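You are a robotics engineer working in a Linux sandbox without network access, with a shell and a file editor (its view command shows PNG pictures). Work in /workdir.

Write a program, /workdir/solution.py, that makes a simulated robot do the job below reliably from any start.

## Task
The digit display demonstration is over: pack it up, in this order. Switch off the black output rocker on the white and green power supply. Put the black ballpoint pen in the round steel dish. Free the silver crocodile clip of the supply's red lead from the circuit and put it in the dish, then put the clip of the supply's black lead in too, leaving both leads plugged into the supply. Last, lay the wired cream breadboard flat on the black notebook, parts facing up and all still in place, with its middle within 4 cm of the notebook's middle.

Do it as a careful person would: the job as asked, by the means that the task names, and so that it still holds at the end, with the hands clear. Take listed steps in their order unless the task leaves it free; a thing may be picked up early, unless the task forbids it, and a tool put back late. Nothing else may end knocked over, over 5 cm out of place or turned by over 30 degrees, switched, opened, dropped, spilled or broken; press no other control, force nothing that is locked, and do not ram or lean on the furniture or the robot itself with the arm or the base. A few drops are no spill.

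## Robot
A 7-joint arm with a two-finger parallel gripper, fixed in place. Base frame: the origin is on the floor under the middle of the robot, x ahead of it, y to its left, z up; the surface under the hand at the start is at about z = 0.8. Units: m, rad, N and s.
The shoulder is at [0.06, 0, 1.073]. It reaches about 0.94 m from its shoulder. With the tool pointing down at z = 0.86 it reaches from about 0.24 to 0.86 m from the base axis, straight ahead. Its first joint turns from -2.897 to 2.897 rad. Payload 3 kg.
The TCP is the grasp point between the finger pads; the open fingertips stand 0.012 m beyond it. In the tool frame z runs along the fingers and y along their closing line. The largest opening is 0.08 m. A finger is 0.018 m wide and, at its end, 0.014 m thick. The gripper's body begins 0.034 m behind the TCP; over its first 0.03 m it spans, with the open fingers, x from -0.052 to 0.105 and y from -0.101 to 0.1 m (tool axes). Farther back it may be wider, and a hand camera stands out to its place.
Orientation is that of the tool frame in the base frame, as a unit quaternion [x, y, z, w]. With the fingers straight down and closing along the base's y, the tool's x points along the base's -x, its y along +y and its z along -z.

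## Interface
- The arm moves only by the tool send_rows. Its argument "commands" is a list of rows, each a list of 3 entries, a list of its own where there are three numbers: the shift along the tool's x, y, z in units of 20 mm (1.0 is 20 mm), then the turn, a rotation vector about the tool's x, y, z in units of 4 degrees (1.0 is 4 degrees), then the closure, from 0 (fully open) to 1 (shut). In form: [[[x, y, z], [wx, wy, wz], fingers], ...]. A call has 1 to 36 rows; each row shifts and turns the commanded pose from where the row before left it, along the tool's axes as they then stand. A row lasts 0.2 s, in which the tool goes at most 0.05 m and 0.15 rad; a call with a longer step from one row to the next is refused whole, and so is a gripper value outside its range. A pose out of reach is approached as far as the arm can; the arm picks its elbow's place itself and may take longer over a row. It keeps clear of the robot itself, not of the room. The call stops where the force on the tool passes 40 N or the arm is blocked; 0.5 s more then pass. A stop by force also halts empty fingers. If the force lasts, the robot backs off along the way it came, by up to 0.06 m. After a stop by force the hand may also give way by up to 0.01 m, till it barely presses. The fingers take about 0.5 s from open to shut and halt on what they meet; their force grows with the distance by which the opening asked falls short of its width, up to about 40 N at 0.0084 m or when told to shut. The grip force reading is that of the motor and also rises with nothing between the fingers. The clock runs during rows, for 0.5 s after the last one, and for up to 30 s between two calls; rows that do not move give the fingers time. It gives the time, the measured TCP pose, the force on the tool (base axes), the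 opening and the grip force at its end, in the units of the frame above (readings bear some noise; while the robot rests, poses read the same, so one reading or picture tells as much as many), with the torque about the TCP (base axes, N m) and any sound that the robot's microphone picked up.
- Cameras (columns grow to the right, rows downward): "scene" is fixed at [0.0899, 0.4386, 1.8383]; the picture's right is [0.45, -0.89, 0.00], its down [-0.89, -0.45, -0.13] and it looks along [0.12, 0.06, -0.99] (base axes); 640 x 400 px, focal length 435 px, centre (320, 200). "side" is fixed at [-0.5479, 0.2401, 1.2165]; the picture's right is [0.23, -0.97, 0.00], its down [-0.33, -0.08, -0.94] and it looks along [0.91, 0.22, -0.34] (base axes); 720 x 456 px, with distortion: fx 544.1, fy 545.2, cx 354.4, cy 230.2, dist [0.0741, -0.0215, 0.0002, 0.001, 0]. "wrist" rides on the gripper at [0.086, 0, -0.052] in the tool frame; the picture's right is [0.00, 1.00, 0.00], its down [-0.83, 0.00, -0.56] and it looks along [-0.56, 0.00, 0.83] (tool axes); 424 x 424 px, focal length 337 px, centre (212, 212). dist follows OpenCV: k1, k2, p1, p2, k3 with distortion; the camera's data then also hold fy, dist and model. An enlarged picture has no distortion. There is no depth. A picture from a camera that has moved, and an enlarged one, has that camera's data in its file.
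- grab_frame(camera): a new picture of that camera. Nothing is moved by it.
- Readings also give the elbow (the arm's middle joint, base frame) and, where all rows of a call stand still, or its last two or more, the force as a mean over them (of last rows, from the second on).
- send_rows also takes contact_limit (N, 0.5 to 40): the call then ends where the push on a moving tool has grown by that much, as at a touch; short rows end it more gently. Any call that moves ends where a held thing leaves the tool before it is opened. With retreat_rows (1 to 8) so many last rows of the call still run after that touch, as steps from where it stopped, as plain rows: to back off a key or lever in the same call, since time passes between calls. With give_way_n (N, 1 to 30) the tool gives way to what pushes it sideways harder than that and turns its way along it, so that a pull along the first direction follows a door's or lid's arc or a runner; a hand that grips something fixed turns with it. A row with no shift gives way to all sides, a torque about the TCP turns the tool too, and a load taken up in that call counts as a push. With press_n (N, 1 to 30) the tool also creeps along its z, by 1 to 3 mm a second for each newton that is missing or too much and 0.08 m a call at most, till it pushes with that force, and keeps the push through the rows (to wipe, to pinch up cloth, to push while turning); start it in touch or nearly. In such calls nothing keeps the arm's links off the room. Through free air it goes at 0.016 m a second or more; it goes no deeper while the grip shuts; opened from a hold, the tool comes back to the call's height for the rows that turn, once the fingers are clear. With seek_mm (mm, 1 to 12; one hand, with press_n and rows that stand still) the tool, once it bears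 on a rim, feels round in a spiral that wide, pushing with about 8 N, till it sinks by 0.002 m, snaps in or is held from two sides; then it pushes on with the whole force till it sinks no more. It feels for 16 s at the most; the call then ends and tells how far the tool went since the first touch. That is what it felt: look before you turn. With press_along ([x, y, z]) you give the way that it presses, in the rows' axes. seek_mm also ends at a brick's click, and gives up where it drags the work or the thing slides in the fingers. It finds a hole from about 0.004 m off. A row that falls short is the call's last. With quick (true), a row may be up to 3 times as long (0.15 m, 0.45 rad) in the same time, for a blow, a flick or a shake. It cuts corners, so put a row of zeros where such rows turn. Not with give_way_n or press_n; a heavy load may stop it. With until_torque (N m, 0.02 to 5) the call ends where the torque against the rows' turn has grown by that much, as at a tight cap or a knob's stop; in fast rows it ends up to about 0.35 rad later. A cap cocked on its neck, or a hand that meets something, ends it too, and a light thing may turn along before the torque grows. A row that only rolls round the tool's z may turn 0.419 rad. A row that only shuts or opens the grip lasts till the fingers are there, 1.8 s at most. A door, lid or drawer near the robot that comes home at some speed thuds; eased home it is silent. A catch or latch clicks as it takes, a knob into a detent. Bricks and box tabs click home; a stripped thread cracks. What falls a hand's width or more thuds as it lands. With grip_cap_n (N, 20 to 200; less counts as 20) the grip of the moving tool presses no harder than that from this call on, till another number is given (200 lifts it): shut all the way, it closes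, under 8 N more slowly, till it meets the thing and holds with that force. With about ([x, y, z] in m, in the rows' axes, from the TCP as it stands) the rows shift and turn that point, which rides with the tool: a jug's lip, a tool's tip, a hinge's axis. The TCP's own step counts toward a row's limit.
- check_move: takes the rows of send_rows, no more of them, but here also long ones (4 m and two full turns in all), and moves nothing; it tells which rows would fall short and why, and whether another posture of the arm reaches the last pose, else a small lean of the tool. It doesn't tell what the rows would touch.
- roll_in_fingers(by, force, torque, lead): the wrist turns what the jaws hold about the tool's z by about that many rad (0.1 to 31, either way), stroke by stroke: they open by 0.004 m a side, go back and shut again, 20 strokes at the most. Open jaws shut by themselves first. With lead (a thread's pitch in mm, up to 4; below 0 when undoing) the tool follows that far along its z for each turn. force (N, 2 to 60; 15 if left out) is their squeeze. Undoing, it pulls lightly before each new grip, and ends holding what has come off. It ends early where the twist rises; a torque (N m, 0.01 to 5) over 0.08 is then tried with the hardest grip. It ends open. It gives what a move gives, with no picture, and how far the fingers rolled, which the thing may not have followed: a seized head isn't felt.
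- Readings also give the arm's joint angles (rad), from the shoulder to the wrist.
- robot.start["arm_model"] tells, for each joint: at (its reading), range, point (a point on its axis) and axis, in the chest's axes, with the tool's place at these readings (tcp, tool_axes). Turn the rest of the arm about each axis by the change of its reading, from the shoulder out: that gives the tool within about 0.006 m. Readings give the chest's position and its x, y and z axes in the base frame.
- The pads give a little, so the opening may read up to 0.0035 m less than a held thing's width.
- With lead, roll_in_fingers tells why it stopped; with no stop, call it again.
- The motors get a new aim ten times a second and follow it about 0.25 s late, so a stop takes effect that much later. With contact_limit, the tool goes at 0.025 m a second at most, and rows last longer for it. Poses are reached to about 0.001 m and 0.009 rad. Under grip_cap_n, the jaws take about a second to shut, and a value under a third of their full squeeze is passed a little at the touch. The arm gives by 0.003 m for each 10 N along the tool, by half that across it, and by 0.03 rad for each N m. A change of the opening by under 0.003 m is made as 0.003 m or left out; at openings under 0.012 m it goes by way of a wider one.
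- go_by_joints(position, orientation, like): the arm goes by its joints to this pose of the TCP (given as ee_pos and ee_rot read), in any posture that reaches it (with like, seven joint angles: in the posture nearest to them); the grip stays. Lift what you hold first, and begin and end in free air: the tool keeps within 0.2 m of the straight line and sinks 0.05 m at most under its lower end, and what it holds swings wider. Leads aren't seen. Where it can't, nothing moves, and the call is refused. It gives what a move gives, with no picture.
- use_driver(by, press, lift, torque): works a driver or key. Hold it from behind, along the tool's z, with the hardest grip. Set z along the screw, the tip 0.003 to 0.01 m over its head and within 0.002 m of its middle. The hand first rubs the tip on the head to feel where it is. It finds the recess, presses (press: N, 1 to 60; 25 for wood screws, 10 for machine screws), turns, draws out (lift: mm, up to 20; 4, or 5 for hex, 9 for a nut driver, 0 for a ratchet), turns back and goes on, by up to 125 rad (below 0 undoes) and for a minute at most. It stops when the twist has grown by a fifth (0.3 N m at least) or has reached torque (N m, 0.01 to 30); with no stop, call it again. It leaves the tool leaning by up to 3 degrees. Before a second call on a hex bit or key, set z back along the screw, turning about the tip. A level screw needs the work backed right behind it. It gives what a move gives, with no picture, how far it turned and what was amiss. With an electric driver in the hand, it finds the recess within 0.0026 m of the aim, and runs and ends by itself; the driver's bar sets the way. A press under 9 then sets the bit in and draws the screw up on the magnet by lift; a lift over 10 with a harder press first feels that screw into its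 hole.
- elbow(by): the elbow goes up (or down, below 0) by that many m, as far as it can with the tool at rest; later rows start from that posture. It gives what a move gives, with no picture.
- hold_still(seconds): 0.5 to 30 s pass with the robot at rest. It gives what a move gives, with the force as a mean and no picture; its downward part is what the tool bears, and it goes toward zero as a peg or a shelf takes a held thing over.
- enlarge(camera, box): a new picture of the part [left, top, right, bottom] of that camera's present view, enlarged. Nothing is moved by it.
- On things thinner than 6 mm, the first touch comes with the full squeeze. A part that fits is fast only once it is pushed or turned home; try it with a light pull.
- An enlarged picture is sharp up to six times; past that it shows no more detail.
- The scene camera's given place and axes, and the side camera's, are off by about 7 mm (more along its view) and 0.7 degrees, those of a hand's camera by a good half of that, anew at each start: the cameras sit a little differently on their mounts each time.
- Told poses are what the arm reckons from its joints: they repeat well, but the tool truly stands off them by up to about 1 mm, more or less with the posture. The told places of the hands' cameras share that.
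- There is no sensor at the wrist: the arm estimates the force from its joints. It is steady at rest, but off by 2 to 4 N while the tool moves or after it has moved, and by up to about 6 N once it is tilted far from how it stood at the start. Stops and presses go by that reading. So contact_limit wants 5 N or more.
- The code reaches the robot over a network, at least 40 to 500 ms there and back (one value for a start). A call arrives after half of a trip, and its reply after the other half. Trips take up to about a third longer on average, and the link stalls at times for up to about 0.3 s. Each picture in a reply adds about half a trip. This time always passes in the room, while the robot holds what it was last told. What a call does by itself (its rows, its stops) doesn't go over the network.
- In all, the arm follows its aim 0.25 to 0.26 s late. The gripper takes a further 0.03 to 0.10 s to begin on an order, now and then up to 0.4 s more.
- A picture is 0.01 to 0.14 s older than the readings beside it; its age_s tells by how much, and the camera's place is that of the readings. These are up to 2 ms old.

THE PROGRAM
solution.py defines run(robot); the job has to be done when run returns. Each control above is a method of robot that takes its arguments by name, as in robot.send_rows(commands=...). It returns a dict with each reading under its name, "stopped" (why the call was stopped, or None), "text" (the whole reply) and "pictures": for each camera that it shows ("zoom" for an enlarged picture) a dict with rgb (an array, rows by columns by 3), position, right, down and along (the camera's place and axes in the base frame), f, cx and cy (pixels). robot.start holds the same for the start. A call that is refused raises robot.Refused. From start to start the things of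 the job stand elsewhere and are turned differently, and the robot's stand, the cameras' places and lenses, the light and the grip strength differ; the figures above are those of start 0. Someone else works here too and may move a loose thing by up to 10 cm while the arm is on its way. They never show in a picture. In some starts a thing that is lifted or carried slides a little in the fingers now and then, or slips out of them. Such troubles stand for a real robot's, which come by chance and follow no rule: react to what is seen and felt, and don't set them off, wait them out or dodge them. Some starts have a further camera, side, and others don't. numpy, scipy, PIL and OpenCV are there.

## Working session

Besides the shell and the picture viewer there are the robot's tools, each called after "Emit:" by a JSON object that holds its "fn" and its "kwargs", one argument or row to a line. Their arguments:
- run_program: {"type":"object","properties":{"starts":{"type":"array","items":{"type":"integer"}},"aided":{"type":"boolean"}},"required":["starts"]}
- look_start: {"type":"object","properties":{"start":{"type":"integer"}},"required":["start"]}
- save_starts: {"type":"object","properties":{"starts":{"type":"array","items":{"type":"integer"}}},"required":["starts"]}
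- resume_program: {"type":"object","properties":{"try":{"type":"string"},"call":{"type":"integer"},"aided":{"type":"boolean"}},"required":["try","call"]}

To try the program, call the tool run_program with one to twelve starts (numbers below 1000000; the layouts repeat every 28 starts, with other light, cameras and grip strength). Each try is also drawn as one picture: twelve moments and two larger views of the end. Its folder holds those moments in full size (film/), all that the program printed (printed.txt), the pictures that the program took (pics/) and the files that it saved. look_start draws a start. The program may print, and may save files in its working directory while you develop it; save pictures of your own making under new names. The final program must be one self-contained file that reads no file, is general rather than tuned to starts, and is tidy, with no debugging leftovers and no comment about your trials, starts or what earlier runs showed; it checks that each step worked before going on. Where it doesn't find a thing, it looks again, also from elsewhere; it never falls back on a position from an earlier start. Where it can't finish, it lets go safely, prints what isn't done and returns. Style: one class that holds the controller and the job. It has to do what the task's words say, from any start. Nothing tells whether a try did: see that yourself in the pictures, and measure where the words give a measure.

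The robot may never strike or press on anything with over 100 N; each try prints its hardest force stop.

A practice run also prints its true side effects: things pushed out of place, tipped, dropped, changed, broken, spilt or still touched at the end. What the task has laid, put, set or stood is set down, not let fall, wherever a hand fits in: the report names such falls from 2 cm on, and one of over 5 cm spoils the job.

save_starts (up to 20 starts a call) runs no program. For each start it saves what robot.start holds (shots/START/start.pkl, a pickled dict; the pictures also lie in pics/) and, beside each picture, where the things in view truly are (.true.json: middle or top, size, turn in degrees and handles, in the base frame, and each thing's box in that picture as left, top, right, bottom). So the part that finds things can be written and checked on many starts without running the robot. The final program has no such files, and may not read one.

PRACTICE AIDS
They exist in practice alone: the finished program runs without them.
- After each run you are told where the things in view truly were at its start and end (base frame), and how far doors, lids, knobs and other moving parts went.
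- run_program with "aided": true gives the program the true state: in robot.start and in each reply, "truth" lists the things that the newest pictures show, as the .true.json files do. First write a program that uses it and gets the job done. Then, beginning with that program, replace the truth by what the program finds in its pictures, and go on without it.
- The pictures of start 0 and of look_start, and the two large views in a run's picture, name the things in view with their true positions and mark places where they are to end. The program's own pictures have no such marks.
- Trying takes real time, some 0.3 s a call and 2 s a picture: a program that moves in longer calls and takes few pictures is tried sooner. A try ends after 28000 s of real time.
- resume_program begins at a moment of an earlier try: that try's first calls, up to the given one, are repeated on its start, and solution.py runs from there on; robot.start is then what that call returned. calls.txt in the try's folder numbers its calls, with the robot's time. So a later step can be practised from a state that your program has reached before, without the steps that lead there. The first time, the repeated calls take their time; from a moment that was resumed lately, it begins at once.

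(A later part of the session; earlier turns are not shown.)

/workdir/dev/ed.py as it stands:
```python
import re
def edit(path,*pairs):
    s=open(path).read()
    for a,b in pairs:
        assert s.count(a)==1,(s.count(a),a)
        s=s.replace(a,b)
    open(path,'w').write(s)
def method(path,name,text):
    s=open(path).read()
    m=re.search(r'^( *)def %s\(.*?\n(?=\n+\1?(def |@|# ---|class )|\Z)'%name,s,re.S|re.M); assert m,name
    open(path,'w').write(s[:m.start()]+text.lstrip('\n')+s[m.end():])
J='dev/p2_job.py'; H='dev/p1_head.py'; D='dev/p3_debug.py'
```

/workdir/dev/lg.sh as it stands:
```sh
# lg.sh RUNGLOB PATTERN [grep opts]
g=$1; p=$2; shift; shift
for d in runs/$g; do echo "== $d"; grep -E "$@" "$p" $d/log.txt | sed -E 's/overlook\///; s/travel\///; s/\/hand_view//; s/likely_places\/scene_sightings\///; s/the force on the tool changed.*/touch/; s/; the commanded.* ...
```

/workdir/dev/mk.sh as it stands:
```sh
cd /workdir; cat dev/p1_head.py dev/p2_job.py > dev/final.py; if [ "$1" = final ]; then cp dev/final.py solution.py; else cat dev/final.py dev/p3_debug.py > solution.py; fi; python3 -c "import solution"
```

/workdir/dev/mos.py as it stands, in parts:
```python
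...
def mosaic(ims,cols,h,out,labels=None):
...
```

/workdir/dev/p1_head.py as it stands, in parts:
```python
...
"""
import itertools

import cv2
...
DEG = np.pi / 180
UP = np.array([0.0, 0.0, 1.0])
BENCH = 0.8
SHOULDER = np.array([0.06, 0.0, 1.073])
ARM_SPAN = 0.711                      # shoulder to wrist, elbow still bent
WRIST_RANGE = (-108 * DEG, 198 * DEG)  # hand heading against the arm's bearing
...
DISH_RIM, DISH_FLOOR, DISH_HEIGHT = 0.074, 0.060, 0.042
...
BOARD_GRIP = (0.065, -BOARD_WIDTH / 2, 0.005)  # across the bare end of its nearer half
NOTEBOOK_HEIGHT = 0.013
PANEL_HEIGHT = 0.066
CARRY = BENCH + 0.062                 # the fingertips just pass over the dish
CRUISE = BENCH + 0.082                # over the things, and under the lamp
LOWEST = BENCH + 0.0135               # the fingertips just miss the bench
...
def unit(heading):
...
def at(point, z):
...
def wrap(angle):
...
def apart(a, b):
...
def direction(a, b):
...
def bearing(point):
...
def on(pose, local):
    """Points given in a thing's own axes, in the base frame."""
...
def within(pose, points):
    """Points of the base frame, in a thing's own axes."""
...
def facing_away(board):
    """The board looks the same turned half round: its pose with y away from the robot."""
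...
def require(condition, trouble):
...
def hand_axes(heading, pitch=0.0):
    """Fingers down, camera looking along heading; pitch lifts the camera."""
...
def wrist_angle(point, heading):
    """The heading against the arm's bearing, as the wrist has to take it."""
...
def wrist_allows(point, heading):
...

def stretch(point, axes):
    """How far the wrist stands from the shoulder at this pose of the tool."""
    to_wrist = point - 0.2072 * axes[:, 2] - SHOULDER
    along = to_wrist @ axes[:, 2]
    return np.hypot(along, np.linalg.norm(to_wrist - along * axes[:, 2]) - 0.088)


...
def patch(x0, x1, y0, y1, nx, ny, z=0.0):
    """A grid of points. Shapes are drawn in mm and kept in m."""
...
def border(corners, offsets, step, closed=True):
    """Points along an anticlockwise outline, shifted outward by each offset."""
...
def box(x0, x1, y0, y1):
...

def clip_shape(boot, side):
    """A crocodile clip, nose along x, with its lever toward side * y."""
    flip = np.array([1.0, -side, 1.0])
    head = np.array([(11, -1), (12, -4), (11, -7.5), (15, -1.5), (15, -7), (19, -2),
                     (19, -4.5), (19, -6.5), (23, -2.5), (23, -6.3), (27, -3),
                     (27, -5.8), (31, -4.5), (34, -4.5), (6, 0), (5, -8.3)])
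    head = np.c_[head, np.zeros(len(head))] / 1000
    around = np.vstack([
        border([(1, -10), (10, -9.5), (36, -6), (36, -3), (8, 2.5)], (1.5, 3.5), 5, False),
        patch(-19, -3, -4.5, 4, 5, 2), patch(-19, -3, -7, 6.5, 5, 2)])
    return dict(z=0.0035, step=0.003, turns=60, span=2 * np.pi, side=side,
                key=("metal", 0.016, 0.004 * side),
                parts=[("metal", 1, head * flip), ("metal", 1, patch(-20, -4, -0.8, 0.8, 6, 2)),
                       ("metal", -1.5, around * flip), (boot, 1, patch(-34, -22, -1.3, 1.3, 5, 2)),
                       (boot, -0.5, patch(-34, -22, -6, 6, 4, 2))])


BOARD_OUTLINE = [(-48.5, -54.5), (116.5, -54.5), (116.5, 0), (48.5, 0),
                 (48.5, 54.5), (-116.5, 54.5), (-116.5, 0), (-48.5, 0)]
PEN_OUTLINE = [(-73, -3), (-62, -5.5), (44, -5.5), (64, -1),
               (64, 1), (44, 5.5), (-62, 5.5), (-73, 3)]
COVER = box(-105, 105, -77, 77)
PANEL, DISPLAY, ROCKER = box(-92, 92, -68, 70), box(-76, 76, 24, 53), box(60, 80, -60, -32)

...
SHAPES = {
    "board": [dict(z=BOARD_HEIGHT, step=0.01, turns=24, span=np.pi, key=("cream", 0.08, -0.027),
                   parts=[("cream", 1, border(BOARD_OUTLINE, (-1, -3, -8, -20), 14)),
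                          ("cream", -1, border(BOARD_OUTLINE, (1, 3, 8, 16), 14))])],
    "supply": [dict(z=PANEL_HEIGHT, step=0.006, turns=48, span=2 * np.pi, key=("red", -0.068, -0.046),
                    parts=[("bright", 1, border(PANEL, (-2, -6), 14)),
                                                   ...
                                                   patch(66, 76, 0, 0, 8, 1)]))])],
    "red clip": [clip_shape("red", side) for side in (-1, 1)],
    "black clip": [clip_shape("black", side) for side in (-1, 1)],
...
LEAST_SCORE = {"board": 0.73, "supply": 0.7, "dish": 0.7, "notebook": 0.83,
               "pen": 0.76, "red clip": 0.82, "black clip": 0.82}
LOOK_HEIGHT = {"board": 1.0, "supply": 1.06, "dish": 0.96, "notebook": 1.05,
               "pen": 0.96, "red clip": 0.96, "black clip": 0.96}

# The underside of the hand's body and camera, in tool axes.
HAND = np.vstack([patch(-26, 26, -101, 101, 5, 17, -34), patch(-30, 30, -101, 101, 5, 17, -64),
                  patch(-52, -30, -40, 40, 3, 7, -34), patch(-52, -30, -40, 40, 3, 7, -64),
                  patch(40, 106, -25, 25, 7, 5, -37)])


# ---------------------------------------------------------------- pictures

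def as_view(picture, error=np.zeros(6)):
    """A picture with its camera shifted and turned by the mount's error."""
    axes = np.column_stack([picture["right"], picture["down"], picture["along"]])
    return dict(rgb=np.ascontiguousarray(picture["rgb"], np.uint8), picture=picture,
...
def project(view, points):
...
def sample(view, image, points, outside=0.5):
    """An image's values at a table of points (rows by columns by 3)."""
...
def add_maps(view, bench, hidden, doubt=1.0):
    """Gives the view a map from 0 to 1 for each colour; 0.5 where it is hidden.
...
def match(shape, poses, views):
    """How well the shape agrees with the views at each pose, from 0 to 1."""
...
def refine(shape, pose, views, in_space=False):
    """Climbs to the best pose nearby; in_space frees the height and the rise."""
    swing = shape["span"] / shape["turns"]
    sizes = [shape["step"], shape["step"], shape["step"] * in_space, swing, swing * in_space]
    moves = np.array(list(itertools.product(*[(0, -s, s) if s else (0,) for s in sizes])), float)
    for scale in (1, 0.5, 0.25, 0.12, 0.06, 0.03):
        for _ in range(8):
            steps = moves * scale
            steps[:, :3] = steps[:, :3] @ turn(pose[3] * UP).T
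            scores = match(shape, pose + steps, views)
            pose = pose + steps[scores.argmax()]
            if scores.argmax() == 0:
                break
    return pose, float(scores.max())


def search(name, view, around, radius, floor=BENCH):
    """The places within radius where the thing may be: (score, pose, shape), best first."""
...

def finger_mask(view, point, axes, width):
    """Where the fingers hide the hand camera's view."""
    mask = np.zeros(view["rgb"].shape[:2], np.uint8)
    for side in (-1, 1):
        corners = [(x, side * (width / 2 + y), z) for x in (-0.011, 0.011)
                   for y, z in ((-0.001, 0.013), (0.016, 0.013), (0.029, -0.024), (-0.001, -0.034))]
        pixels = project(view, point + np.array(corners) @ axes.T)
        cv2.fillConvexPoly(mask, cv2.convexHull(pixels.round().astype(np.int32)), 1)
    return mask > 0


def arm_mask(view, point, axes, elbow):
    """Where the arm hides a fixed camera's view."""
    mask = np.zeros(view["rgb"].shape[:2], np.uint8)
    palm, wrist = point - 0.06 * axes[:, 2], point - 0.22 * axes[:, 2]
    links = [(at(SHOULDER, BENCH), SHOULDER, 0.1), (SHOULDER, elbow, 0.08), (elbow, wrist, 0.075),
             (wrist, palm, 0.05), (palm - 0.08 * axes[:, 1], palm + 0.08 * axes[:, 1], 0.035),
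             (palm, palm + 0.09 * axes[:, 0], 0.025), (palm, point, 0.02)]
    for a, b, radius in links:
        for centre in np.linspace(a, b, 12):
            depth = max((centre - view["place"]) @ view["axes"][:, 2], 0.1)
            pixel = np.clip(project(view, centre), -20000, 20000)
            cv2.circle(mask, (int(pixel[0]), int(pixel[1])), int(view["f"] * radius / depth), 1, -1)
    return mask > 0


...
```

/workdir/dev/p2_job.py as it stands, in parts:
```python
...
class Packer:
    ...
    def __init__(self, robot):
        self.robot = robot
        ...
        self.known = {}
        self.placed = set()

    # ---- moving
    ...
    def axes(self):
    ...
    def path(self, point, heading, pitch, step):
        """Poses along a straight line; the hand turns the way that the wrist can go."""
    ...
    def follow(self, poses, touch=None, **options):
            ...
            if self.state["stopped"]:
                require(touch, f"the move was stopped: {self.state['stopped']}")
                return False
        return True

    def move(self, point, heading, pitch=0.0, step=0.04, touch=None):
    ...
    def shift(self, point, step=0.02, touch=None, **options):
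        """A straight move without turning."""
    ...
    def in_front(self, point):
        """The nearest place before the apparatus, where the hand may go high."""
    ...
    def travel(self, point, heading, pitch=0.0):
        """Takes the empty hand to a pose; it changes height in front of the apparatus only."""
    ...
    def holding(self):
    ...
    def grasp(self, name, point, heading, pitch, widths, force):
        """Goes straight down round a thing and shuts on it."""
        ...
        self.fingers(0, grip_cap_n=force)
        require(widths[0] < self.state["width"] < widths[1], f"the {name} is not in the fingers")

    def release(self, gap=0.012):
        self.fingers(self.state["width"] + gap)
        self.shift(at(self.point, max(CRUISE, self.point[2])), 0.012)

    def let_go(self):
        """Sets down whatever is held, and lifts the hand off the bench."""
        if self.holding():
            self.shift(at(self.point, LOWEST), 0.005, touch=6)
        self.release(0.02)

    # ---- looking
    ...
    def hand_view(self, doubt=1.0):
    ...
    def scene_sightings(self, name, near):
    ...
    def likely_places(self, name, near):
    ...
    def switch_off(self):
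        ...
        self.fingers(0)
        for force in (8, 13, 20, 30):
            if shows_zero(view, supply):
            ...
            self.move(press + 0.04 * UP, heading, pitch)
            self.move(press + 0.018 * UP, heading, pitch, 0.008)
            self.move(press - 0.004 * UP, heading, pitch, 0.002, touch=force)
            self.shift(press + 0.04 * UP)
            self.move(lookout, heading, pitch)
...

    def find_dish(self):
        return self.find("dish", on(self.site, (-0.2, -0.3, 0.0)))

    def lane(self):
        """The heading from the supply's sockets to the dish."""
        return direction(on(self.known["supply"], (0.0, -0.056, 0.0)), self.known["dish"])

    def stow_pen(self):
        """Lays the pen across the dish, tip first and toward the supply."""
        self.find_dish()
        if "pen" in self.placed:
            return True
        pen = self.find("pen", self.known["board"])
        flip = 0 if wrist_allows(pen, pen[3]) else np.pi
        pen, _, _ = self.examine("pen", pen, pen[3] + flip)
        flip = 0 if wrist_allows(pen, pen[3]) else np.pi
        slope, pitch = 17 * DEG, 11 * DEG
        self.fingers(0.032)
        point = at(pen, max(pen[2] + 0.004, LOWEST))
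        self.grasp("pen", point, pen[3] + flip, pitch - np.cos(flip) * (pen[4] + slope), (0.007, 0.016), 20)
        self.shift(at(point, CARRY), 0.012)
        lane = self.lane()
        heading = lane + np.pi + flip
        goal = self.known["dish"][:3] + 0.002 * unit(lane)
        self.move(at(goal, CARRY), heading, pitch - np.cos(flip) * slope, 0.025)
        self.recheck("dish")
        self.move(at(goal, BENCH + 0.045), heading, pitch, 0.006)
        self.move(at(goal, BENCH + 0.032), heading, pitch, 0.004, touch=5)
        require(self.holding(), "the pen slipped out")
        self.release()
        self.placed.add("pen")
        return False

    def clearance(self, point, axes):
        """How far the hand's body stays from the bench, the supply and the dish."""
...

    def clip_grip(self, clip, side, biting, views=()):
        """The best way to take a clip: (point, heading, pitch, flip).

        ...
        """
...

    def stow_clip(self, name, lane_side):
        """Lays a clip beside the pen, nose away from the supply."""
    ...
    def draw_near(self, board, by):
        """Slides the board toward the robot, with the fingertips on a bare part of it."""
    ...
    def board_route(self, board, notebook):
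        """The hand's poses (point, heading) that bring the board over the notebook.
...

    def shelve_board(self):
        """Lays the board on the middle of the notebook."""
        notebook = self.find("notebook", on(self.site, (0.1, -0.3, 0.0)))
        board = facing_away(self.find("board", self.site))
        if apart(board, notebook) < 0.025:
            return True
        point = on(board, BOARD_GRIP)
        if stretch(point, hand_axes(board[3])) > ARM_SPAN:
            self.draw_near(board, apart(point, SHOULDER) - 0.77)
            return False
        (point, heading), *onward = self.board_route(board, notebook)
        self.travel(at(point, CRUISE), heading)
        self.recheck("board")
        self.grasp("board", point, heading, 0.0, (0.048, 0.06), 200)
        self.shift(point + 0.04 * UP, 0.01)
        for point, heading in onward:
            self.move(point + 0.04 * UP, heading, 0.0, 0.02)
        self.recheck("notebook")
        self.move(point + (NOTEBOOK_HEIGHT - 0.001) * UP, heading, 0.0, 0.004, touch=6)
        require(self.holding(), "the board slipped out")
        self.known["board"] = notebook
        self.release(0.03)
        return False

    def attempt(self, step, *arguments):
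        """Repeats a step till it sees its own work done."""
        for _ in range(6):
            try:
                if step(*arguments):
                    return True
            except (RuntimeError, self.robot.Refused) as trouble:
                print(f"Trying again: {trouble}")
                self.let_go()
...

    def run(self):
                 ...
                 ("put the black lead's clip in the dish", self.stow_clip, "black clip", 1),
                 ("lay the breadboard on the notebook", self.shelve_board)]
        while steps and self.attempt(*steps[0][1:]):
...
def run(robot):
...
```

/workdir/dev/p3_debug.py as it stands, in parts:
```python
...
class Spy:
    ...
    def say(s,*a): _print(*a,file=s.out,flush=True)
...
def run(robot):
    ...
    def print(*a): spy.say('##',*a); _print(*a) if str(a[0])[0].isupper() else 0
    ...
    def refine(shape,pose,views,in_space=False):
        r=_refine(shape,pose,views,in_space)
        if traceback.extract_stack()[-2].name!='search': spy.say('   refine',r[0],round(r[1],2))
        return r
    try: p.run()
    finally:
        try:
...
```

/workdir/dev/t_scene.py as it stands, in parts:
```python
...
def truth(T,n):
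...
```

View /tmp/m.png

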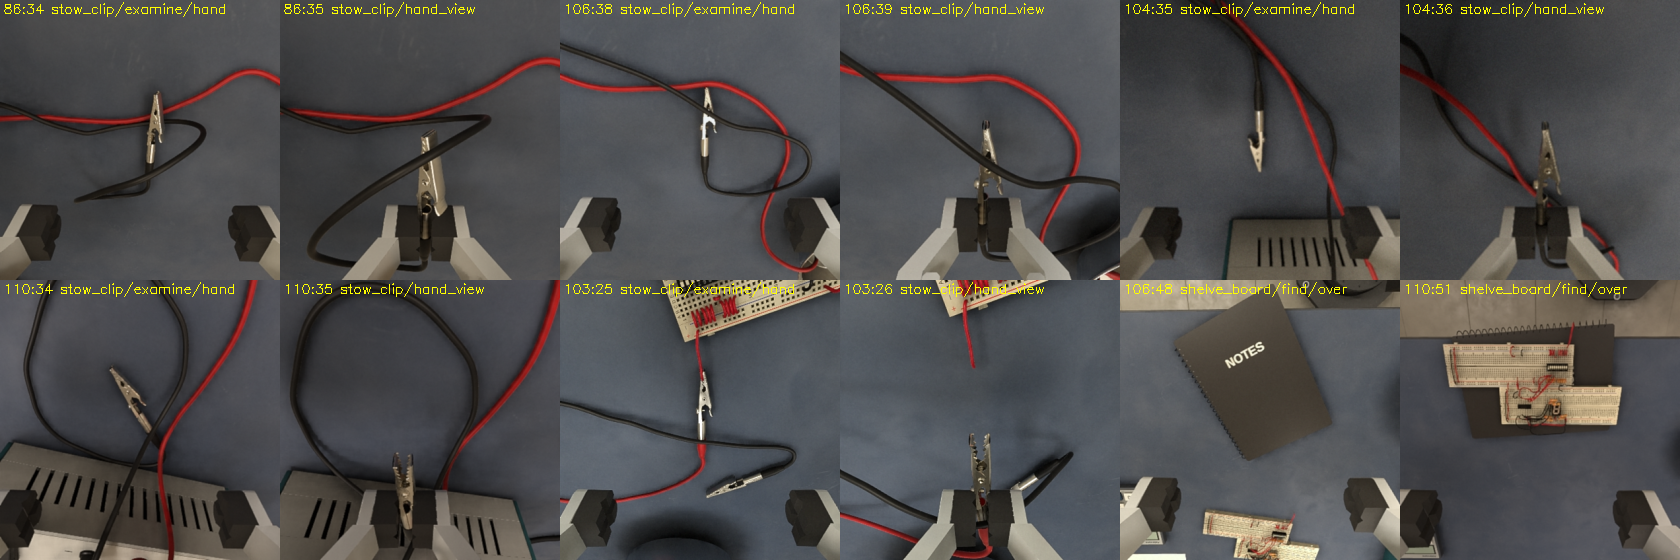

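```bash
cd /workdir && cat > /tmp/e.py <<'E'
import sys; sys.path.insert(0,'dev')
from ed import *
method(H,'clip_shape','''
def clip_shape(boot, side):
    """A crocodile clip, nose along x, its lever toward side * y; 0 is up or down."""
    if side:
        head = [(11, 1), (12, 4), (11, 7.5), (15, 1.5), (15, 7), (19, 2), (19, 4.5), (19, 6.5),
                (23, 2.5), (23, 6.3), (27, 3), (27, 5.8), (31, 4.5), (34, 4.5), (6, 0), (5, 8.3)]
        outline = [(8, -2.5), (36, 3), (36, 6), (10, 9.5), (1, 10)]
        head = np.c_[head, np.zeros(len(head))] / 1000 * (1, side, 1)
        around = border(outline, (1.5, 3.5), 5, False) * (1, side, 1)
    else:
        head = patch(4, 34, -2, 2, 8, 2)
        around = border(box(1, 36, -4, 4), (1.5, 3.5), 5, False)
    around = np.vstack([around, patch(-19, -3, -4.3, 4.3, 5, 2), patch(-19, -3, -7, 7, 5, 2)])
    return dict(z=0.0045, step=0.003, turns=60, span=2 * np.pi, side=side,
                key=("metal", 0.016, 0.004 * side),
                parts=[("metal", 1, head),
                       ("metal", 1, patch(-20, -4, -0.8, 0.8, 6, 2)),
                       ("metal", -1.5, around),
                       (boot, 1, patch(-34, -22, -1.3, 1.3, 5, 2)),
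                       (boot, -0.5, patch(-34, -22, -6, 6, 4, 2))])


@@''') if 0 else None
s=open(H).read(); i=s.index('def clip_shape'); j=s.index('BOARD_OUTLINE = ')
new=open('/tmp/e.py').read().split("'''")[1].lstrip('\n').replace('@@','')
open(H,'w').write(s[:i]+new+s[j:])
E
python3 /tmp/e.py; cat > dev/t_dish.py <<'E'
from t_scene import *
from mos import mosaic
def hv(e,D,doubt=1.):
    v=as_view(e['pic'],D['mount']); s=e['state']
    return add_maps(v,D['bench']['wrist'],finger_mask(v,np.array(s['ee_pos']),Rotation.from_quat(s['ee_rot']).as_matrix(),s['width']),doubt)
if __name__=='__main__':
  R={}; ims=[]
  for f in sorted(glob.glob('runs/%s/data.pkl'%sys.argv[1])):
    D=pickle.load(open(f,'rb')); seen=set()
    for e in D['log']:
        T=e['T']
        if 'dish' not in e['who'] or e['cam']!='wrist' or apart(e['state']['ee_pos'],T['steel parts dish']['centre'])>.02: continue
        d=np.array(T['steel parts dish']['centre']); inn=tuple(apart(truth(T,n)[0],d)<.06 for n in('pen','red clip','black clip'))
        if inn in seen: continue
        seen.add(inn); v=hv(e,D)
        if all(inn): ims+=[(v['maps'][k]*255).astype('u1') for k in('metal','black')]
        for n,i in zip(('pen','red clip','black clip'),inn):
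            F=search(n,v,d,.055,BENCH+.018); R.setdefault((n,i),[]).append('%.2f'%(F[0][0] if F else 0)+('(%.0f)'%(1000*apart(F[0][1],truth(T,n)[0])) if i and F else ''))
  for k in sorted(R): print(k,*sorted(R[k],reverse=not k[1])[:14])
  mosaic(ims[:16],8,200,'/tmp/m.png')
E
python3 dev/t_dish.py '0[01][09]*'; sh dev/lg.sh '010_*' 'recheck (dish|note|board)' | grep -v == | awk '{printf "%s %.2f %.3f; ", $3,$4,$5}'
```

```text
('black clip', False) 0.76 0.75 0.75 0.75 0.75 0.74 0.73 0.73 0.72 0.72 0.71 0.71 0.71 0.70
('black clip', True) 0.76(18) 0.81(4) 0.83(4) 0.86(3) 0.92(2) 0.93(2) 0.93(3) 0.94(4)
('pen', False) 0.32 0.27 0.27 0.27 0.26 0.25 0.21 0.00 0.00
('pen', True) 0.80(2) 0.81(1) 0.81(2) 0.81(2) 0.81(2) 0.81(2) 0.81(4) 0.82(3) 0.82(6) 0.83(1) 0.83(2) 0.83(2) 0.84(0) 0.84(1)
('red clip', False) 0.39 0.39 0.38 0.38 0.38 0.37 0.36 0.36 0.36 0.36 0.36 0.36 0.35 0.35
('red clip', True) 0.75(1) 0.77(2) 0.80(3) 0.81(2) 0.81(3) 0.85(1) 0.86(1) 0.88(3) 0.89(2) 0.91(4) 0.92(2) 0.92(3) 0.93(2) 0.94(5)
dish 0.84 0.002; dish 0.87 0.001; dish 0.82 0.002; dish 0.87 0.004; dish 0.87 0.001; dish 0.84 0.002; dish 0.86 0.001; board 0.84 0.001; board 0.84 0.001; notebook 0.77 0.007; dish 0.84 0.001; dish 0.82 0.003; dish 0.85 0.002; board 0.86 0.000; notebook 0.70 0.040; dish 0.82 0.002; dish 0.85 0.001; dish 0.82 0.002; board 0.87 0.001; notebook 0.76 0.045; dish 0.81 0.000; dish 0.85 0.002; dish 0.83 0.001; board 0.87 0.000; notebook 0.76 0.009; dish 0.84 0.001; dish 0.85 0.002; dish 0.83 0.002; board 0.87 0.001; notebook 0.74 0.036; dish 0.87 0.002; dish 0.86 0.003; dish 0.85 0.003; board 0.88 0.001; notebook 0.83 0.005; 
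```

View /tmp/m.png

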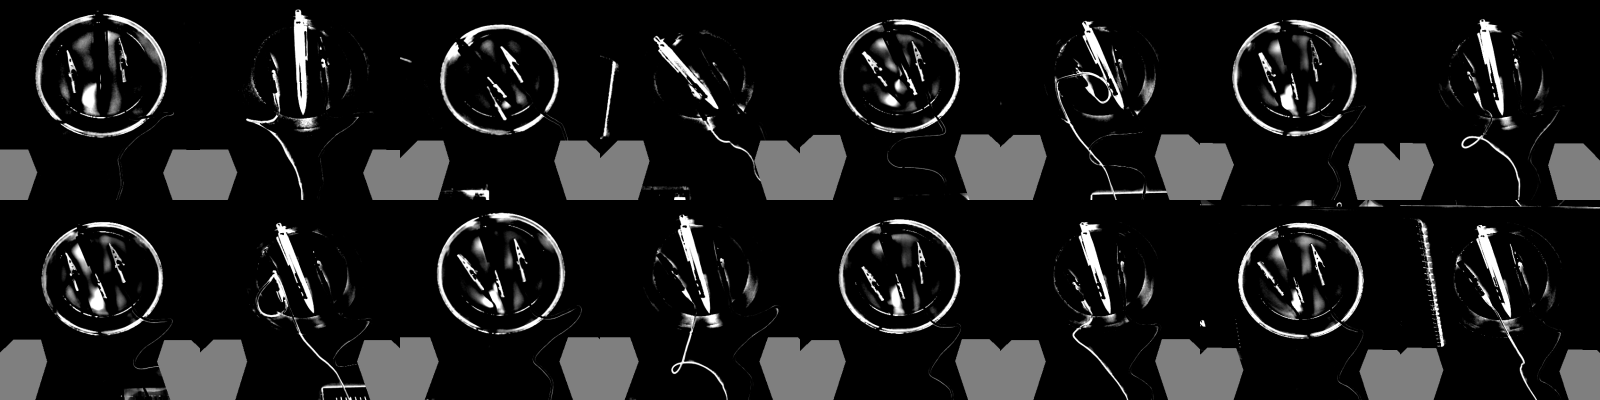

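```bash
cd /workdir && sed -i 's/for side in (-1, 1)\],/for side in (-1, 0, 1)],/' dev/p1_head.py && cat > /tmp/e.py <<'E'
import sys; sys.path.insert(0,'dev')
from ed import *
s=open(H).read(); i=s.index('def finger_mask'); j=s.index('def arm_mask')
s=s[:i]+'''def hull_mask(view, bodies):
    """Where convex bodies, each given by its corners, hide the view."""
    mask = np.zeros(view["rgb"].shape[:2], np.uint8)
    for corners in bodies:
        pixels = np.clip(project(view, corners), -20000, 20000)
        cv2.fillConvexPoly(mask, cv2.convexHull(pixels.round().astype(np.int32)), 1)
    return mask > 0


def finger_mask(view, point, axes, width):
    """Where the fingers hide the hand camera's view."""
    finger = np.array([(x, width / 2 + y, z) for x in (-0.011, 0.011) for y, z in
                       ((-0.001, 0.013), (0.016, 0.013), (0.029, -0.024), (-0.001, -0.034))])
    return hull_mask(view, [point + finger * (1, side, 1) @ axes.T for side in (-1, 1)])


def board_mask(view, board):
    """Where the board and its wires hide the view."""
    return hull_mask(view, [on(board, patch(*part, 2, 2)) for part in
                            ((-53, 121, -59, 4), (-121, 53, -4, 59), (-50, 50, 0, 85))])


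'''+s[j:]
open(H,'w').write(s)
edit('dev/t_dish.py',("F=search(n,v,d,.055,BENCH+.018);","""F=search(n,v,d,.055,BENCH+.018)
            if n=='black clip': F=[f for f in F if all(abs(within(K[o],on(f[1],(.01,0,0)))[1])>.008 or apart(K[o],f[1])>(.08 if o=='pen' else .03) for o,q in zip(('pen','red clip'),inn) if q)]
            K[n]=F[0][1] if F else None
           """),("R={};","R={}; K={};"))
E
python3 /tmp/e.py; python3 dev/t_dish.py '0[01][09]*' | grep clip; cat > dev/t_moved.py <<'E'
from t_dish import *
R={}; rng=np.random.default_rng(0)
for f in sorted(glob.glob('runs/%s/data.pkl'%sys.argv[1])):
    D=pickle.load(open(f,'rb'))
    for e in D['log']:
        if 'recheck' not in e['who']: continue
        s=e['state']; n='dish' if 'stow' in e['who'] else 'board' if s['width']>.07 else 'notebook'
        v=as_view(e['pic'],D['mount']); hid=finger_mask(v,np.array(s['ee_pos']),Rotation.from_quat(s['ee_rot']).as_matrix(),s['width'])
        if n=='notebook': P,yaw,_=truth(e['T'],'board'); hid|=board_mask(v,np.r_[P+[0,0,.004],yaw*DEG,0])
        add_maps(v,D['bench']['wrist'],hid,.15); sh=SHAPES[n][0]
        jit=np.c_[patch(-6,6,-6,6,7,7),np.zeros((49,2))]
        here=lambda p: match(sh,p+jit,[v]).max()
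        k=e['known'][n]; off=[here(k+np.r_[r*unit(a),0,0]) for r in(.04,.08) for a in np.arange(8)*.785]
        F=search(n,v,k[:3]+.06*unit(rng.uniform(0,6)),.13)
        R.setdefault(n,[]).append('%.2f/%.2f/%.2f [%.2f %.0f]'%(here(k),max(off),np.median(off),F[0][0],1000*apart(F[0][1],k)))
for k in R: print(k,*R[k][:12])
E
python3 dev/t_moved.py '010*'
```

```text
('black clip', False) 0.74 0.73 0.72 0.72 0.72 0.72 0.71 0.70 0.70 0.70 0.69 0.68 0.68 0.68
('black clip', True) 0.76(10) 0.81(4) 0.84(4) 0.86(3) 0.92(2) 0.93(2) 0.93(3) 0.94(4)
('red clip', False) 0.39 0.39 0.38 0.38 0.38 0.37 0.37 0.36 0.36 0.36 0.36 0.36 0.35 0.35
('red clip', True) 0.75(1) 0.77(2) 0.80(3) 0.81(2) 0.81(3) 0.85(1) 0.86(1) 0.88(3) 0.89(2) 0.91(4) 0.92(2) 0.92(3) 0.93(2) 0.94(5)Traceback (most recent call last):
  File "/workdir/dev/t_moved.py", line 15, in <module>
    R.setdefault(n,[]).append('%.2f/%.2f/%.2f [%.2f %.0f]'%(here(k),max(off),np.median(off),F[0][0],1000*apart(F[0][1],k)))
                                                                                            ~^^^
IndexError: list index out of range
```

```bash
cd /workdir && sed -i 's/,.13)$/,.13) or [(0,k)]/' dev/t_moved.py && python3 dev/t_moved.py '010*'; python3 dev/pv.py 6 220 '010_start*:shelve_board/recheck@-1'
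```

```text
dish 0.83/0.60/0.53 [0.84 2] 0.86/0.63/0.53 [0.87 1] 0.80/0.60/0.55 [0.82 3] 0.86/0.66/0.54 [0.87 3] 0.84/0.61/0.54 [0.87 1] 0.83/0.62/0.55 [0.84 2] 0.85/0.65/0.55 [0.86 1] 0.83/0.62/0.54 [0.84 1] 0.80/0.62/0.54 [0.82 3] 0.83/0.64/0.53 [0.85 3] 0.81/0.60/0.54 [0.82 3] 0.83/0.63/0.54 [0.85 1]
board 0.82/0.68/0.55 [0.84 1] 0.82/0.66/0.53 [0.84 1] 0.85/0.68/0.55 [0.86 0] 0.85/0.71/0.56 [0.63 71] 0.85/0.71/0.55 [0.87 0] 0.83/0.69/0.54 [0.88 1] 0.86/0.73/0.52 [0.88 1]
notebook 0.58/0.60/0.53 [0.69 110] 0.53/0.59/0.52 [0.61 117] 0.56/0.57/0.53 [0.00 0] 0.57/0.56/0.53 [0.00 0] 0.58/0.59/0.54 [0.62 169] 0.69/0.74/0.59 [0.79 44]
```

View /tmp/m.png

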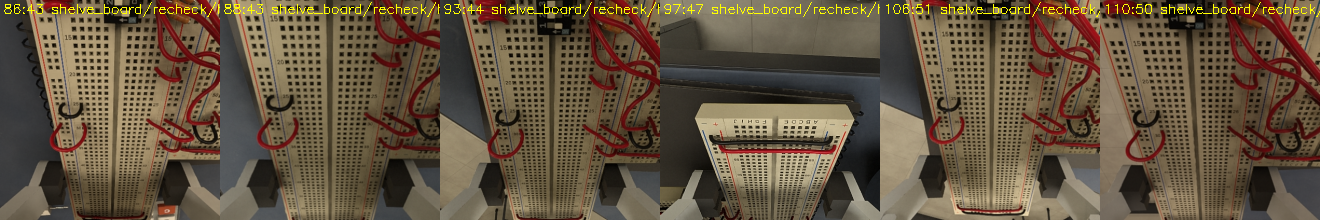

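```bash
cd /workdir && cat > /tmp/e.py <<'E'
import sys; sys.path.insert(0,'dev')
from ed import *
edit(H,('CARRY = BENCH + 0.062                 # the fingertips just pass over the dish','CARRY = BENCH + 0.07                  # a held thing passes over the dish'),
('''                  patch(40, 106, -25, 25, 7, 5, -37)])
''','''                  patch(40, 106, -25, 25, 7, 5, -37)])
FINGERS = np.vstack([patch(-8, 8, -25, 25, 2, 5, 10), patch(-9, 9, -38, 38, 2, 5, -22)])

# Where a clip may be taken, along it from its middle, and what speaks against each place:
# leads catch on a nose that stands out of the fingers.
CLIP_SPOTS = {0.013: 0.0, 0.003: 0.15, 0.021: 0.2, -0.011: 0.5, -0.018: 0.6, -0.026: 0.7}
CLIP_LEVER = 0.003
'''),
('PANEL_HEIGHT = 0.066\n','PANEL_HEIGHT = 0.066\nLEAD_LENGTH = 0.495                   # socket to clip, at which the shorter lead is still slack\n'),
('''                            ((-53, 121, -59, 4), (-121, 53, -4, 59), (-50, 50, 0, 85))])''','''                            ((-53, 121, -59, 4), (-121, 53, -4, 59))])'''),
('Where the board and its wires hide','Where the board hides'),
('''def stretch(''','''def nearest_heading(point, heading):
    return bearing(point) + np.clip(wrist_angle(point, heading), *WRIST_RANGE)


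def stretch('''))
edit(J,('        self.placed = set()\n','        self.load = None\n        self.handled = set()\n'),
('''f"the {name} is not in the fingers")
''','''f"the {name} is not in the fingers")
        self.load = name
'''))
method(J,'release','''
    def release(self, gap=0.012):
        if self.load:
            self.known[self.load] = np.r_[self.point, 0.0, 0.0]
            self.handled.add(self.load)
            self.load = None
        self.fingers(self.state["width"] + gap)
        self.shift(at(self.point, max(CRUISE, self.point[2])), 0.012)
''')
edit(J,('''                require(touch, f"the move was stopped: {self.state['stopped']}")
''','''                require(not self.load or self.holding(), f"the {self.load} slipped out")
                require(touch, "the hand met something on its way")
'''),
('''        if self.holding():
            self.shift(at(self.point, LOWEST), 0.005, touch=6)
''','''        if self.holding():
            with contextlib.suppress(RuntimeError):
                self.shift(at(self.point, LOWEST + 0.001), 0.003, touch=6)
'''))
edit(H,('import itertools\n','import contextlib\nimport itertools\n'))
method(J,'overlook','''
    def overlook(self, target, height, turned=0.0):
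        """Looks down on a place on the bench with the hand camera."""
        point = self.in_front(at(target, height))
        point += max(0.28 - apart(point, SHOULDER), 0) * unit(bearing(point))
        heading = nearest_heading(point, self.site[3] + np.pi / 2 + turned)
        ahead = (at(target, height) - point) @ unit(heading)
        pitch = 28 * DEG - np.arctan2(ahead + 0.086, height + 0.052 - BENCH)
        if self.closure > 0:
            self.fingers(0.08)
        self.travel(point, heading, min(pitch, 45 * DEG))
        return self.hand_view()
''')
method(J,'find','''
    def sightings(self, name, view, near, radius):
        """The search at every height at which the thing can have come to lie."""
        lifts = (0.0,)
        if name in self.handled:
            lifts = (0.0, NOTEBOOK_HEIGHT) if name == "board" else (0.0, 0.014, 0.028, 0.04)
        found = [item for lift in lifts for item in search(name, view, near, radius, BENCH + lift)]
        return sorted(found, key=lambda item: -item[0])

    def find(self, name, near):
        """Looks for a thing with the hand camera, from two sides, at ever less likely places."""
        for place in self.likely_places(name, np.array(near[:3])):
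            for turned in (0.0, np.pi):
                target = place
                for _ in range(3):
                    view = self.overlook(target, LOOK_HEIGHT[name], turned)
                    found = self.sightings(name, view, target, 0.2)
                    if not found or found[0][0] < LEAST_SCORE[name] - 0.06:
                        break
                    score, pose, _ = found[0]
                    if apart(pose, target) > 0.04:
                        target = pose
                        continue
                    unmoved = name in self.known and apart(pose, self.known[name]) < 0.01
                    if score < LEAST_SCORE[name] and not unmoved:
                        break
                    self.known[name] = pose
                    return pose
        raise RuntimeError(f"the {name} is not to be seen")
''')
method(J,'examine','''
    def examine(self, name, pose):
        """The pose in space of a small thing, its shape, and the two close views that give them."""
        def drawback(middle):
            cameras = [at(pose, BENCH) - 0.04 * unit(middle + aside) for aside in (-0.8, 0.8)]
            cramped = max(0.015 - self.room(np.array(cameras)), 0)
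            return abs(np.sin(middle - pose[3])) + 100 * cramped

        middles = bearing(pose) + np.linspace(WRIST_RANGE[0] + 0.8, WRIST_RANGE[1] - 0.8, 25)
        middle = min(middles, key=drawback)
        views, sightings = [], []
        del self.known[name]
        for aside in (-0.8, 0.8):
            self.travel(at(pose, max(CRUISE, pose[2] + 0.06)), middle + aside)
            views.append(self.hand_view(0.4))
            sightings += self.sightings(name, views[-1], pose, 0.04)[:3]
        require(sightings, f"the {name} is gone")
        pose, score, shape = max(((*refine(shape, seen, views, in_space=True), shape)
                                  for _, seen, shape in sightings), key=lambda fit: fit[1])
        newest = match(shape, pose[None], views[-1:])[0]
        require(min(score, newest + 0.04) > LEAST_SCORE[name] - 0.02, f"the {name} has moved")
        self.known[name] = pose
        return pose, shape, views
''')
method(J,'recheck','''
    def dish_stayed(self):
        """Looks for the dish from the laden hand, and tells whether it is where it was."""
        dish = self.known["dish"]
        for height in (CARRY, BENCH + 0.16):
            self.shift(at(self.point, height))
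            found = search("dish", self.hand_view(0.15), dish, 0.13)
            if found and found[0][0] > LEAST_SCORE["dish"] + 0.03:
                stayed = apart(found[0][1], dish) < 0.008
                self.known["dish"] = dish if stayed else found[0][1]
                return stayed
        raise RuntimeError("the dish is gone")

    def in_dish(self, name):
        """Whether the thing is seen lying well inside the dish."""
        dish = self.find("dish", on(self.site, (-0.2, -0.3, 0.0)))
        if name not in self.handled or apart(self.known.get(name, dish), dish) > 0.15:
            return False
        least, radius = IN_DISH[name]
        for turned in (0.0, 1.2, -1.2):
            view = self.overlook(dish, LOOK_HEIGHT["dish"], turned)
            found = search(name, view, dish, 0.08, BENCH + 0.018)
            if found and found[0][0] > least and apart(found[0][1], dish) < radius:
                return True
        return False
''')
edit(H,('''
# The underside''','''# The least score inside the dish, and how far from its middle a thing may lie.
IN_DISH = {"pen": (0.68, 0.024), "red clip": (0.68, 0.055), "black clip": (0.78, 0.055)}

# The underside'''))
edit(J,('''            self.move(press - 0.004 * UP, heading, pitch, 0.002, touch=force)
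''','''            self.move(press + (0.008 - force * 0.0003) * UP, heading, pitch, 0.001, touch=force)
'''),('press + 0.018 * UP','press + 0.016 * UP'),('(8, 13, 20, 30)','(9, 14, 21, 32)'))
method(J,'find_dish','''
    def sockets(self):
        return on(self.known["supply"], (0.0, -0.056, 0.0))
''')
edit(J,('direction(on(self.known["supply"], (0.0, -0.056, 0.0)), self','direction(self.sockets(), self'))
method(J,'stow_pen','''
    def stow_pen(self):
        """Lays the pen across the dish, its tip down and toward the supply."""
        if self.in_dish("pen"):
            return True
        pen, _, _ = self.examine("pen", self.find("pen", self.site))
        flip = 0.0 if wrist_allows(pen, pen[3]) else np.pi
        slope, pitch = 17 * DEG, 11 * DEG
        point = at(pen, max(pen[2] + 0.005, LOWEST))
        lean = np.clip(pitch - np.cos(flip) * (pen[4] + slope), -13 * DEG, 25 * DEG)
        self.fingers(0.032)
        self.grasp("pen", point, pen[3] + flip, lean, (0.007, 0.017), 20)
        self.shift(at(point, CARRY), 0.012)
        for _ in range(4):
            heading = self.lane() + np.pi + flip
            goal = self.known["dish"][:3] + 0.002 * unit(self.lane())
            self.move(at(goal, CARRY), heading, pitch - np.cos(flip) * slope, 0.025)
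            if self.dish_stayed():
                break
        self.move(at(goal, BENCH + 0.045), heading, pitch, 0.006, touch=6)
        self.move(at(goal, BENCH + 0.034), heading, pitch, 0.002, touch=5)
        self.release()
        return False
''')
method(J,'clearance','''
    def room(self, points):
        """How far the nearest of these points is from the supply and the dish."""
        local = within(self.known["supply"], points)
        off_supply = np.c_[abs(local[:, :2]), local[:, 2]] - (0.095, 0.072, 0.03)
        local = within(self.known["dish"], points)
        off_dish = np.c_[np.linalg.norm(local[:, :2], axis=1) - DISH_RIM, local[:, 2] + 0.004]
        return min(off_supply.max(1).min(), off_dish.max(1).min())

    def clearance(self, point, axes):
        """How far the hand stays from the bench, the supply and the dish."""
        body, fingers = point + HAND @ axes.T, point + FINGERS @ axes.T
        return min(body[:, 2].min() - BENCH - 0.008, self.room(np.vstack([body, fingers])))
''')
method(J,'clip_grip','''
    def clip_grip(self, clip, side, spots, views):
        """The best way to take a clip: (spot, point, heading, pitch, flip).

        The hand keeps off the supply and the dish, and the fingers off the leads. They
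        may come askew for that, since the clip turns square to them as they shut.
        """
        dish, options = self.known["dish"], []
        leads = [np.maximum(view["maps"]["red"], view["maps"]["black"]) for view in views]
        for spot, skew, pitch, flip in itertools.product(
                spots, np.array([0, -15, 15, -30, 30, -42, 42]) * DEG,
                np.array([0, -8, 8, -16, 16, 28]) * DEG, (0.0, np.pi)):
            lever_side = side if spot > 0 else 0
            place = on(clip, (spot, 0.0035 * lever_side, 0))
            point = at(place, max(place[2] + 0.008, LOWEST) + 0.003 * abs(pitch))
            heading = clip[3] + 4 * DEG * lever_side + skew + flip
            if not wrist_allows(point, heading):
                continue
            swing = nearest_heading(dish, self.lane() + flip) - nearest_heading(point, heading)
            cost = CLIP_SPOTS[spot] + abs(skew) + 1.5 * abs(pitch) + 0.1 * abs(swing + 2)
            cost += 500 * max(0.008 - self.clearance(point, hand_axes(heading, pitch)), 0)
            cost += 0.5 * (not wrist_allows(dish, self.lane() + flip))
            jaws = on([*place, heading, 0], patch(-9, 9, -20, 20, 7, 15))
            jaws = jaws[abs(within(clip, jaws)[:, 1] - 0.003 * lever_side) > 0.008]
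            on_top_of_leads = place[2] > BENCH + 0.007
            for view, lead in zip(views, leads):
                cost += (0.5 if on_top_of_leads else 3) * np.mean(sample(view, lead, jaws[None]) > 0.6)
            options.append((cost, spot, point, heading, pitch, flip))
        return min(options, key=lambda option: option[0])[1:]
''')
method(J,'stow_clip','''
    def take_clip(self, name, near):
        """Lifts a clip; pinching its lever opens the jaws. Gives the spot and flip of the grip."""
        clip, shape, views = self.examine(name, self.find(name, near))
        biting = name == "red clip" and apart(clip, self.known["board"]) < 0.15
        spot, point, heading, pitch, flip = self.clip_grip(
            clip, shape["side"], [CLIP_LEVER] if biting else CLIP_SPOTS, views)
        print("grip", name, clip, shape["side"], spot, round(wrap(heading - flip - clip[3]) / DEG), round(pitch / DEG), round(flip))
        self.fingers(0.026)
        self.grasp(name, point, heading, pitch, (0.0015, 0.009 if biting else 0.013), 20)
        back = point - (0.015 if biting else 0.03 - spot) * unit(clip[3]) + 0.0015 * UP
        if biting or (spot < 0.01 and self.clearance(back, self.axes) > 0.008):
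            require(self.shift(back, 0.005, touch=LEAD_PULL), f"the {name} does not come free")
        require(self.shift(at(self.point, CARRY), 0.012, touch=LEAD_PULL), f"the {name} is caught")
        return spot, flip

    def stow_clip(self, name, side):
        """Lays a clip on one side of the pen, its nose away from the supply."""
        if self.in_dish(name):
            return True
        near = self.site if name == "red clip" else on(self.known["supply"], (0.1, -0.2, -PANEL_HEIGHT))
        spot, flip = self.take_clip(name, near)
        self.shift(self.in_front(self.point), touch=LEAD_PULL)
        for _ in range(4):
            dish, ahead = self.known["dish"], unit(self.lane())
            heading = nearest_heading(dish, self.lane() + flip)
            goal = at(dish, CARRY) + 0.033 * side * np.cross(UP, ahead) + 0.01 * ahead
            entry = goal - 0.14 * ahead
            # Going past the goal and back leaves slack, so that the lead does not pull the clip out.
            slack = np.clip(LEAD_LENGTH + spot - apart(goal, self.sockets()), 0, 0.03)
            if self.move(entry, heading, touch=LEAD_PULL):
                self.move(goal + slack * ahead, heading, touch=LEAD_PULL)
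            if apart(self.point, goal + slack * ahead) > slack + 0.02:
                if apart(self.point, dish) < 0.13:
                    self.shift(entry)
                raise RuntimeError(f"the lead of the {name} is caught")
            if self.dish_stayed():
                break
        goal += min((self.point - goal) @ ahead - 0.005, 0) * ahead
        self.move(at(goal, BENCH + 0.058), heading, step=0.01)
        self.move(at(goal, BENCH + 0.024), heading, step=0.003, touch=5)
        self.release()
        return False

    def keep_dish_filled(self):
        """Puts back whatever a later lead has dragged out of the dish."""
        return self.stow_pen() and self.stow_clip("red clip", -1) and self.stow_clip("black clip", 1)
''')
edit(H,('LEAD_LENGTH','LEAD_PULL = 6                         # N; a harder pull drags the supply\nLEAD_LENGTH'))
method(J,'shelve_board','''
    def shelve_board(self):
        """Lays the board on the middle of the notebook."""
        notebook = self.find("notebook", on(self.site, (0.1, -0.3, 0.0)))
        board = facing_away(self.find("board", self.site))
        if apart(board, notebook) < 0.025:
            return True
        point = on(board, BOARD_GRIP)
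        if stretch(point, hand_axes(board[3])) > ARM_SPAN:
            self.draw_near(board, apart(point, SHOULDER) - 0.77)
            return False
        self.travel(at(point, CRUISE), self.board_route(board, notebook)[0][1])
        board, score = refine(SHAPES["board"][0], board, [self.hand_view(0.15)])
        require(score > LEAST_SCORE["board"], "the board has moved")
        (point, heading), *onward = self.board_route(board, notebook)
        fingers = on(board, BOARD_GRIP + patch(-12, 12, -57, 57, 2, 5))
        over_notebook = (abs(within(notebook, fingers)[:, :2]) < (0.105, 0.08)).all(1).any()
        point[2] = LOWEST + NOTEBOOK_HEIGHT * over_notebook
        self.grasp("board", point, heading, 0.0, (0.048, 0.06), 200)
        height = LOWEST + 0.04
        self.shift(at(point, height), 0.01)
        drift = np.zeros(3)
        for point, heading in onward:
            for seen in self.scene_sightings("notebook", notebook[:3]):
                if 0.03 < apart(seen, notebook) < 0.13:
                    drift = at(seen - notebook, 0.0)
            self.move(at(point + drift, height), heading, step=0.02)
        self.shift(at(self.point, LOWEST + NOTEBOOK_HEIGHT + 0.005), 0.004, touch=8)
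        self.shift(at(self.point, LOWEST + NOTEBOOK_HEIGHT), 0.001, touch=6)
        self.release(0.03)
        return False
''')
edit(J,('''                 ("lay the breadboard''','''                 ("see that all three stay in the dish", self.keep_dish_filled),
                 ("lay the breadboard'''),('for _ in range(6):\n            try','for _ in range(8):\n            try'))
s=open(H).read(); i=s.index('def board_mask'); j=s.index('def arm_mask'); open(H,'w').write(s[:i]+s[j:])
edit(D,("if traceback.extract_stack()[-2].name!='search'","if traceback.extract_stack()[-2].name not in('search','<genexpr>')"),
('''    try: p.run()
''','''    ex=p.examine
    def examine(name,pose):
        r=ex(name,pose); t=spy.T.get({'pen':'ballpoint pen'}.get(name,name.replace(' ',' lead alligator ')))
        spy.say('   examined',name,r[0],'%.2f'%match(r[1],r[0][None],r[2])[0],'err',np.round(-1000*within(r[0],t['centre']),1) if t else ''); return r
    p.examine=examine
    try: p.run()
'''))
E
python3 /tmp/e.py && sh dev/mk.sh
```

```text
(no output)
```

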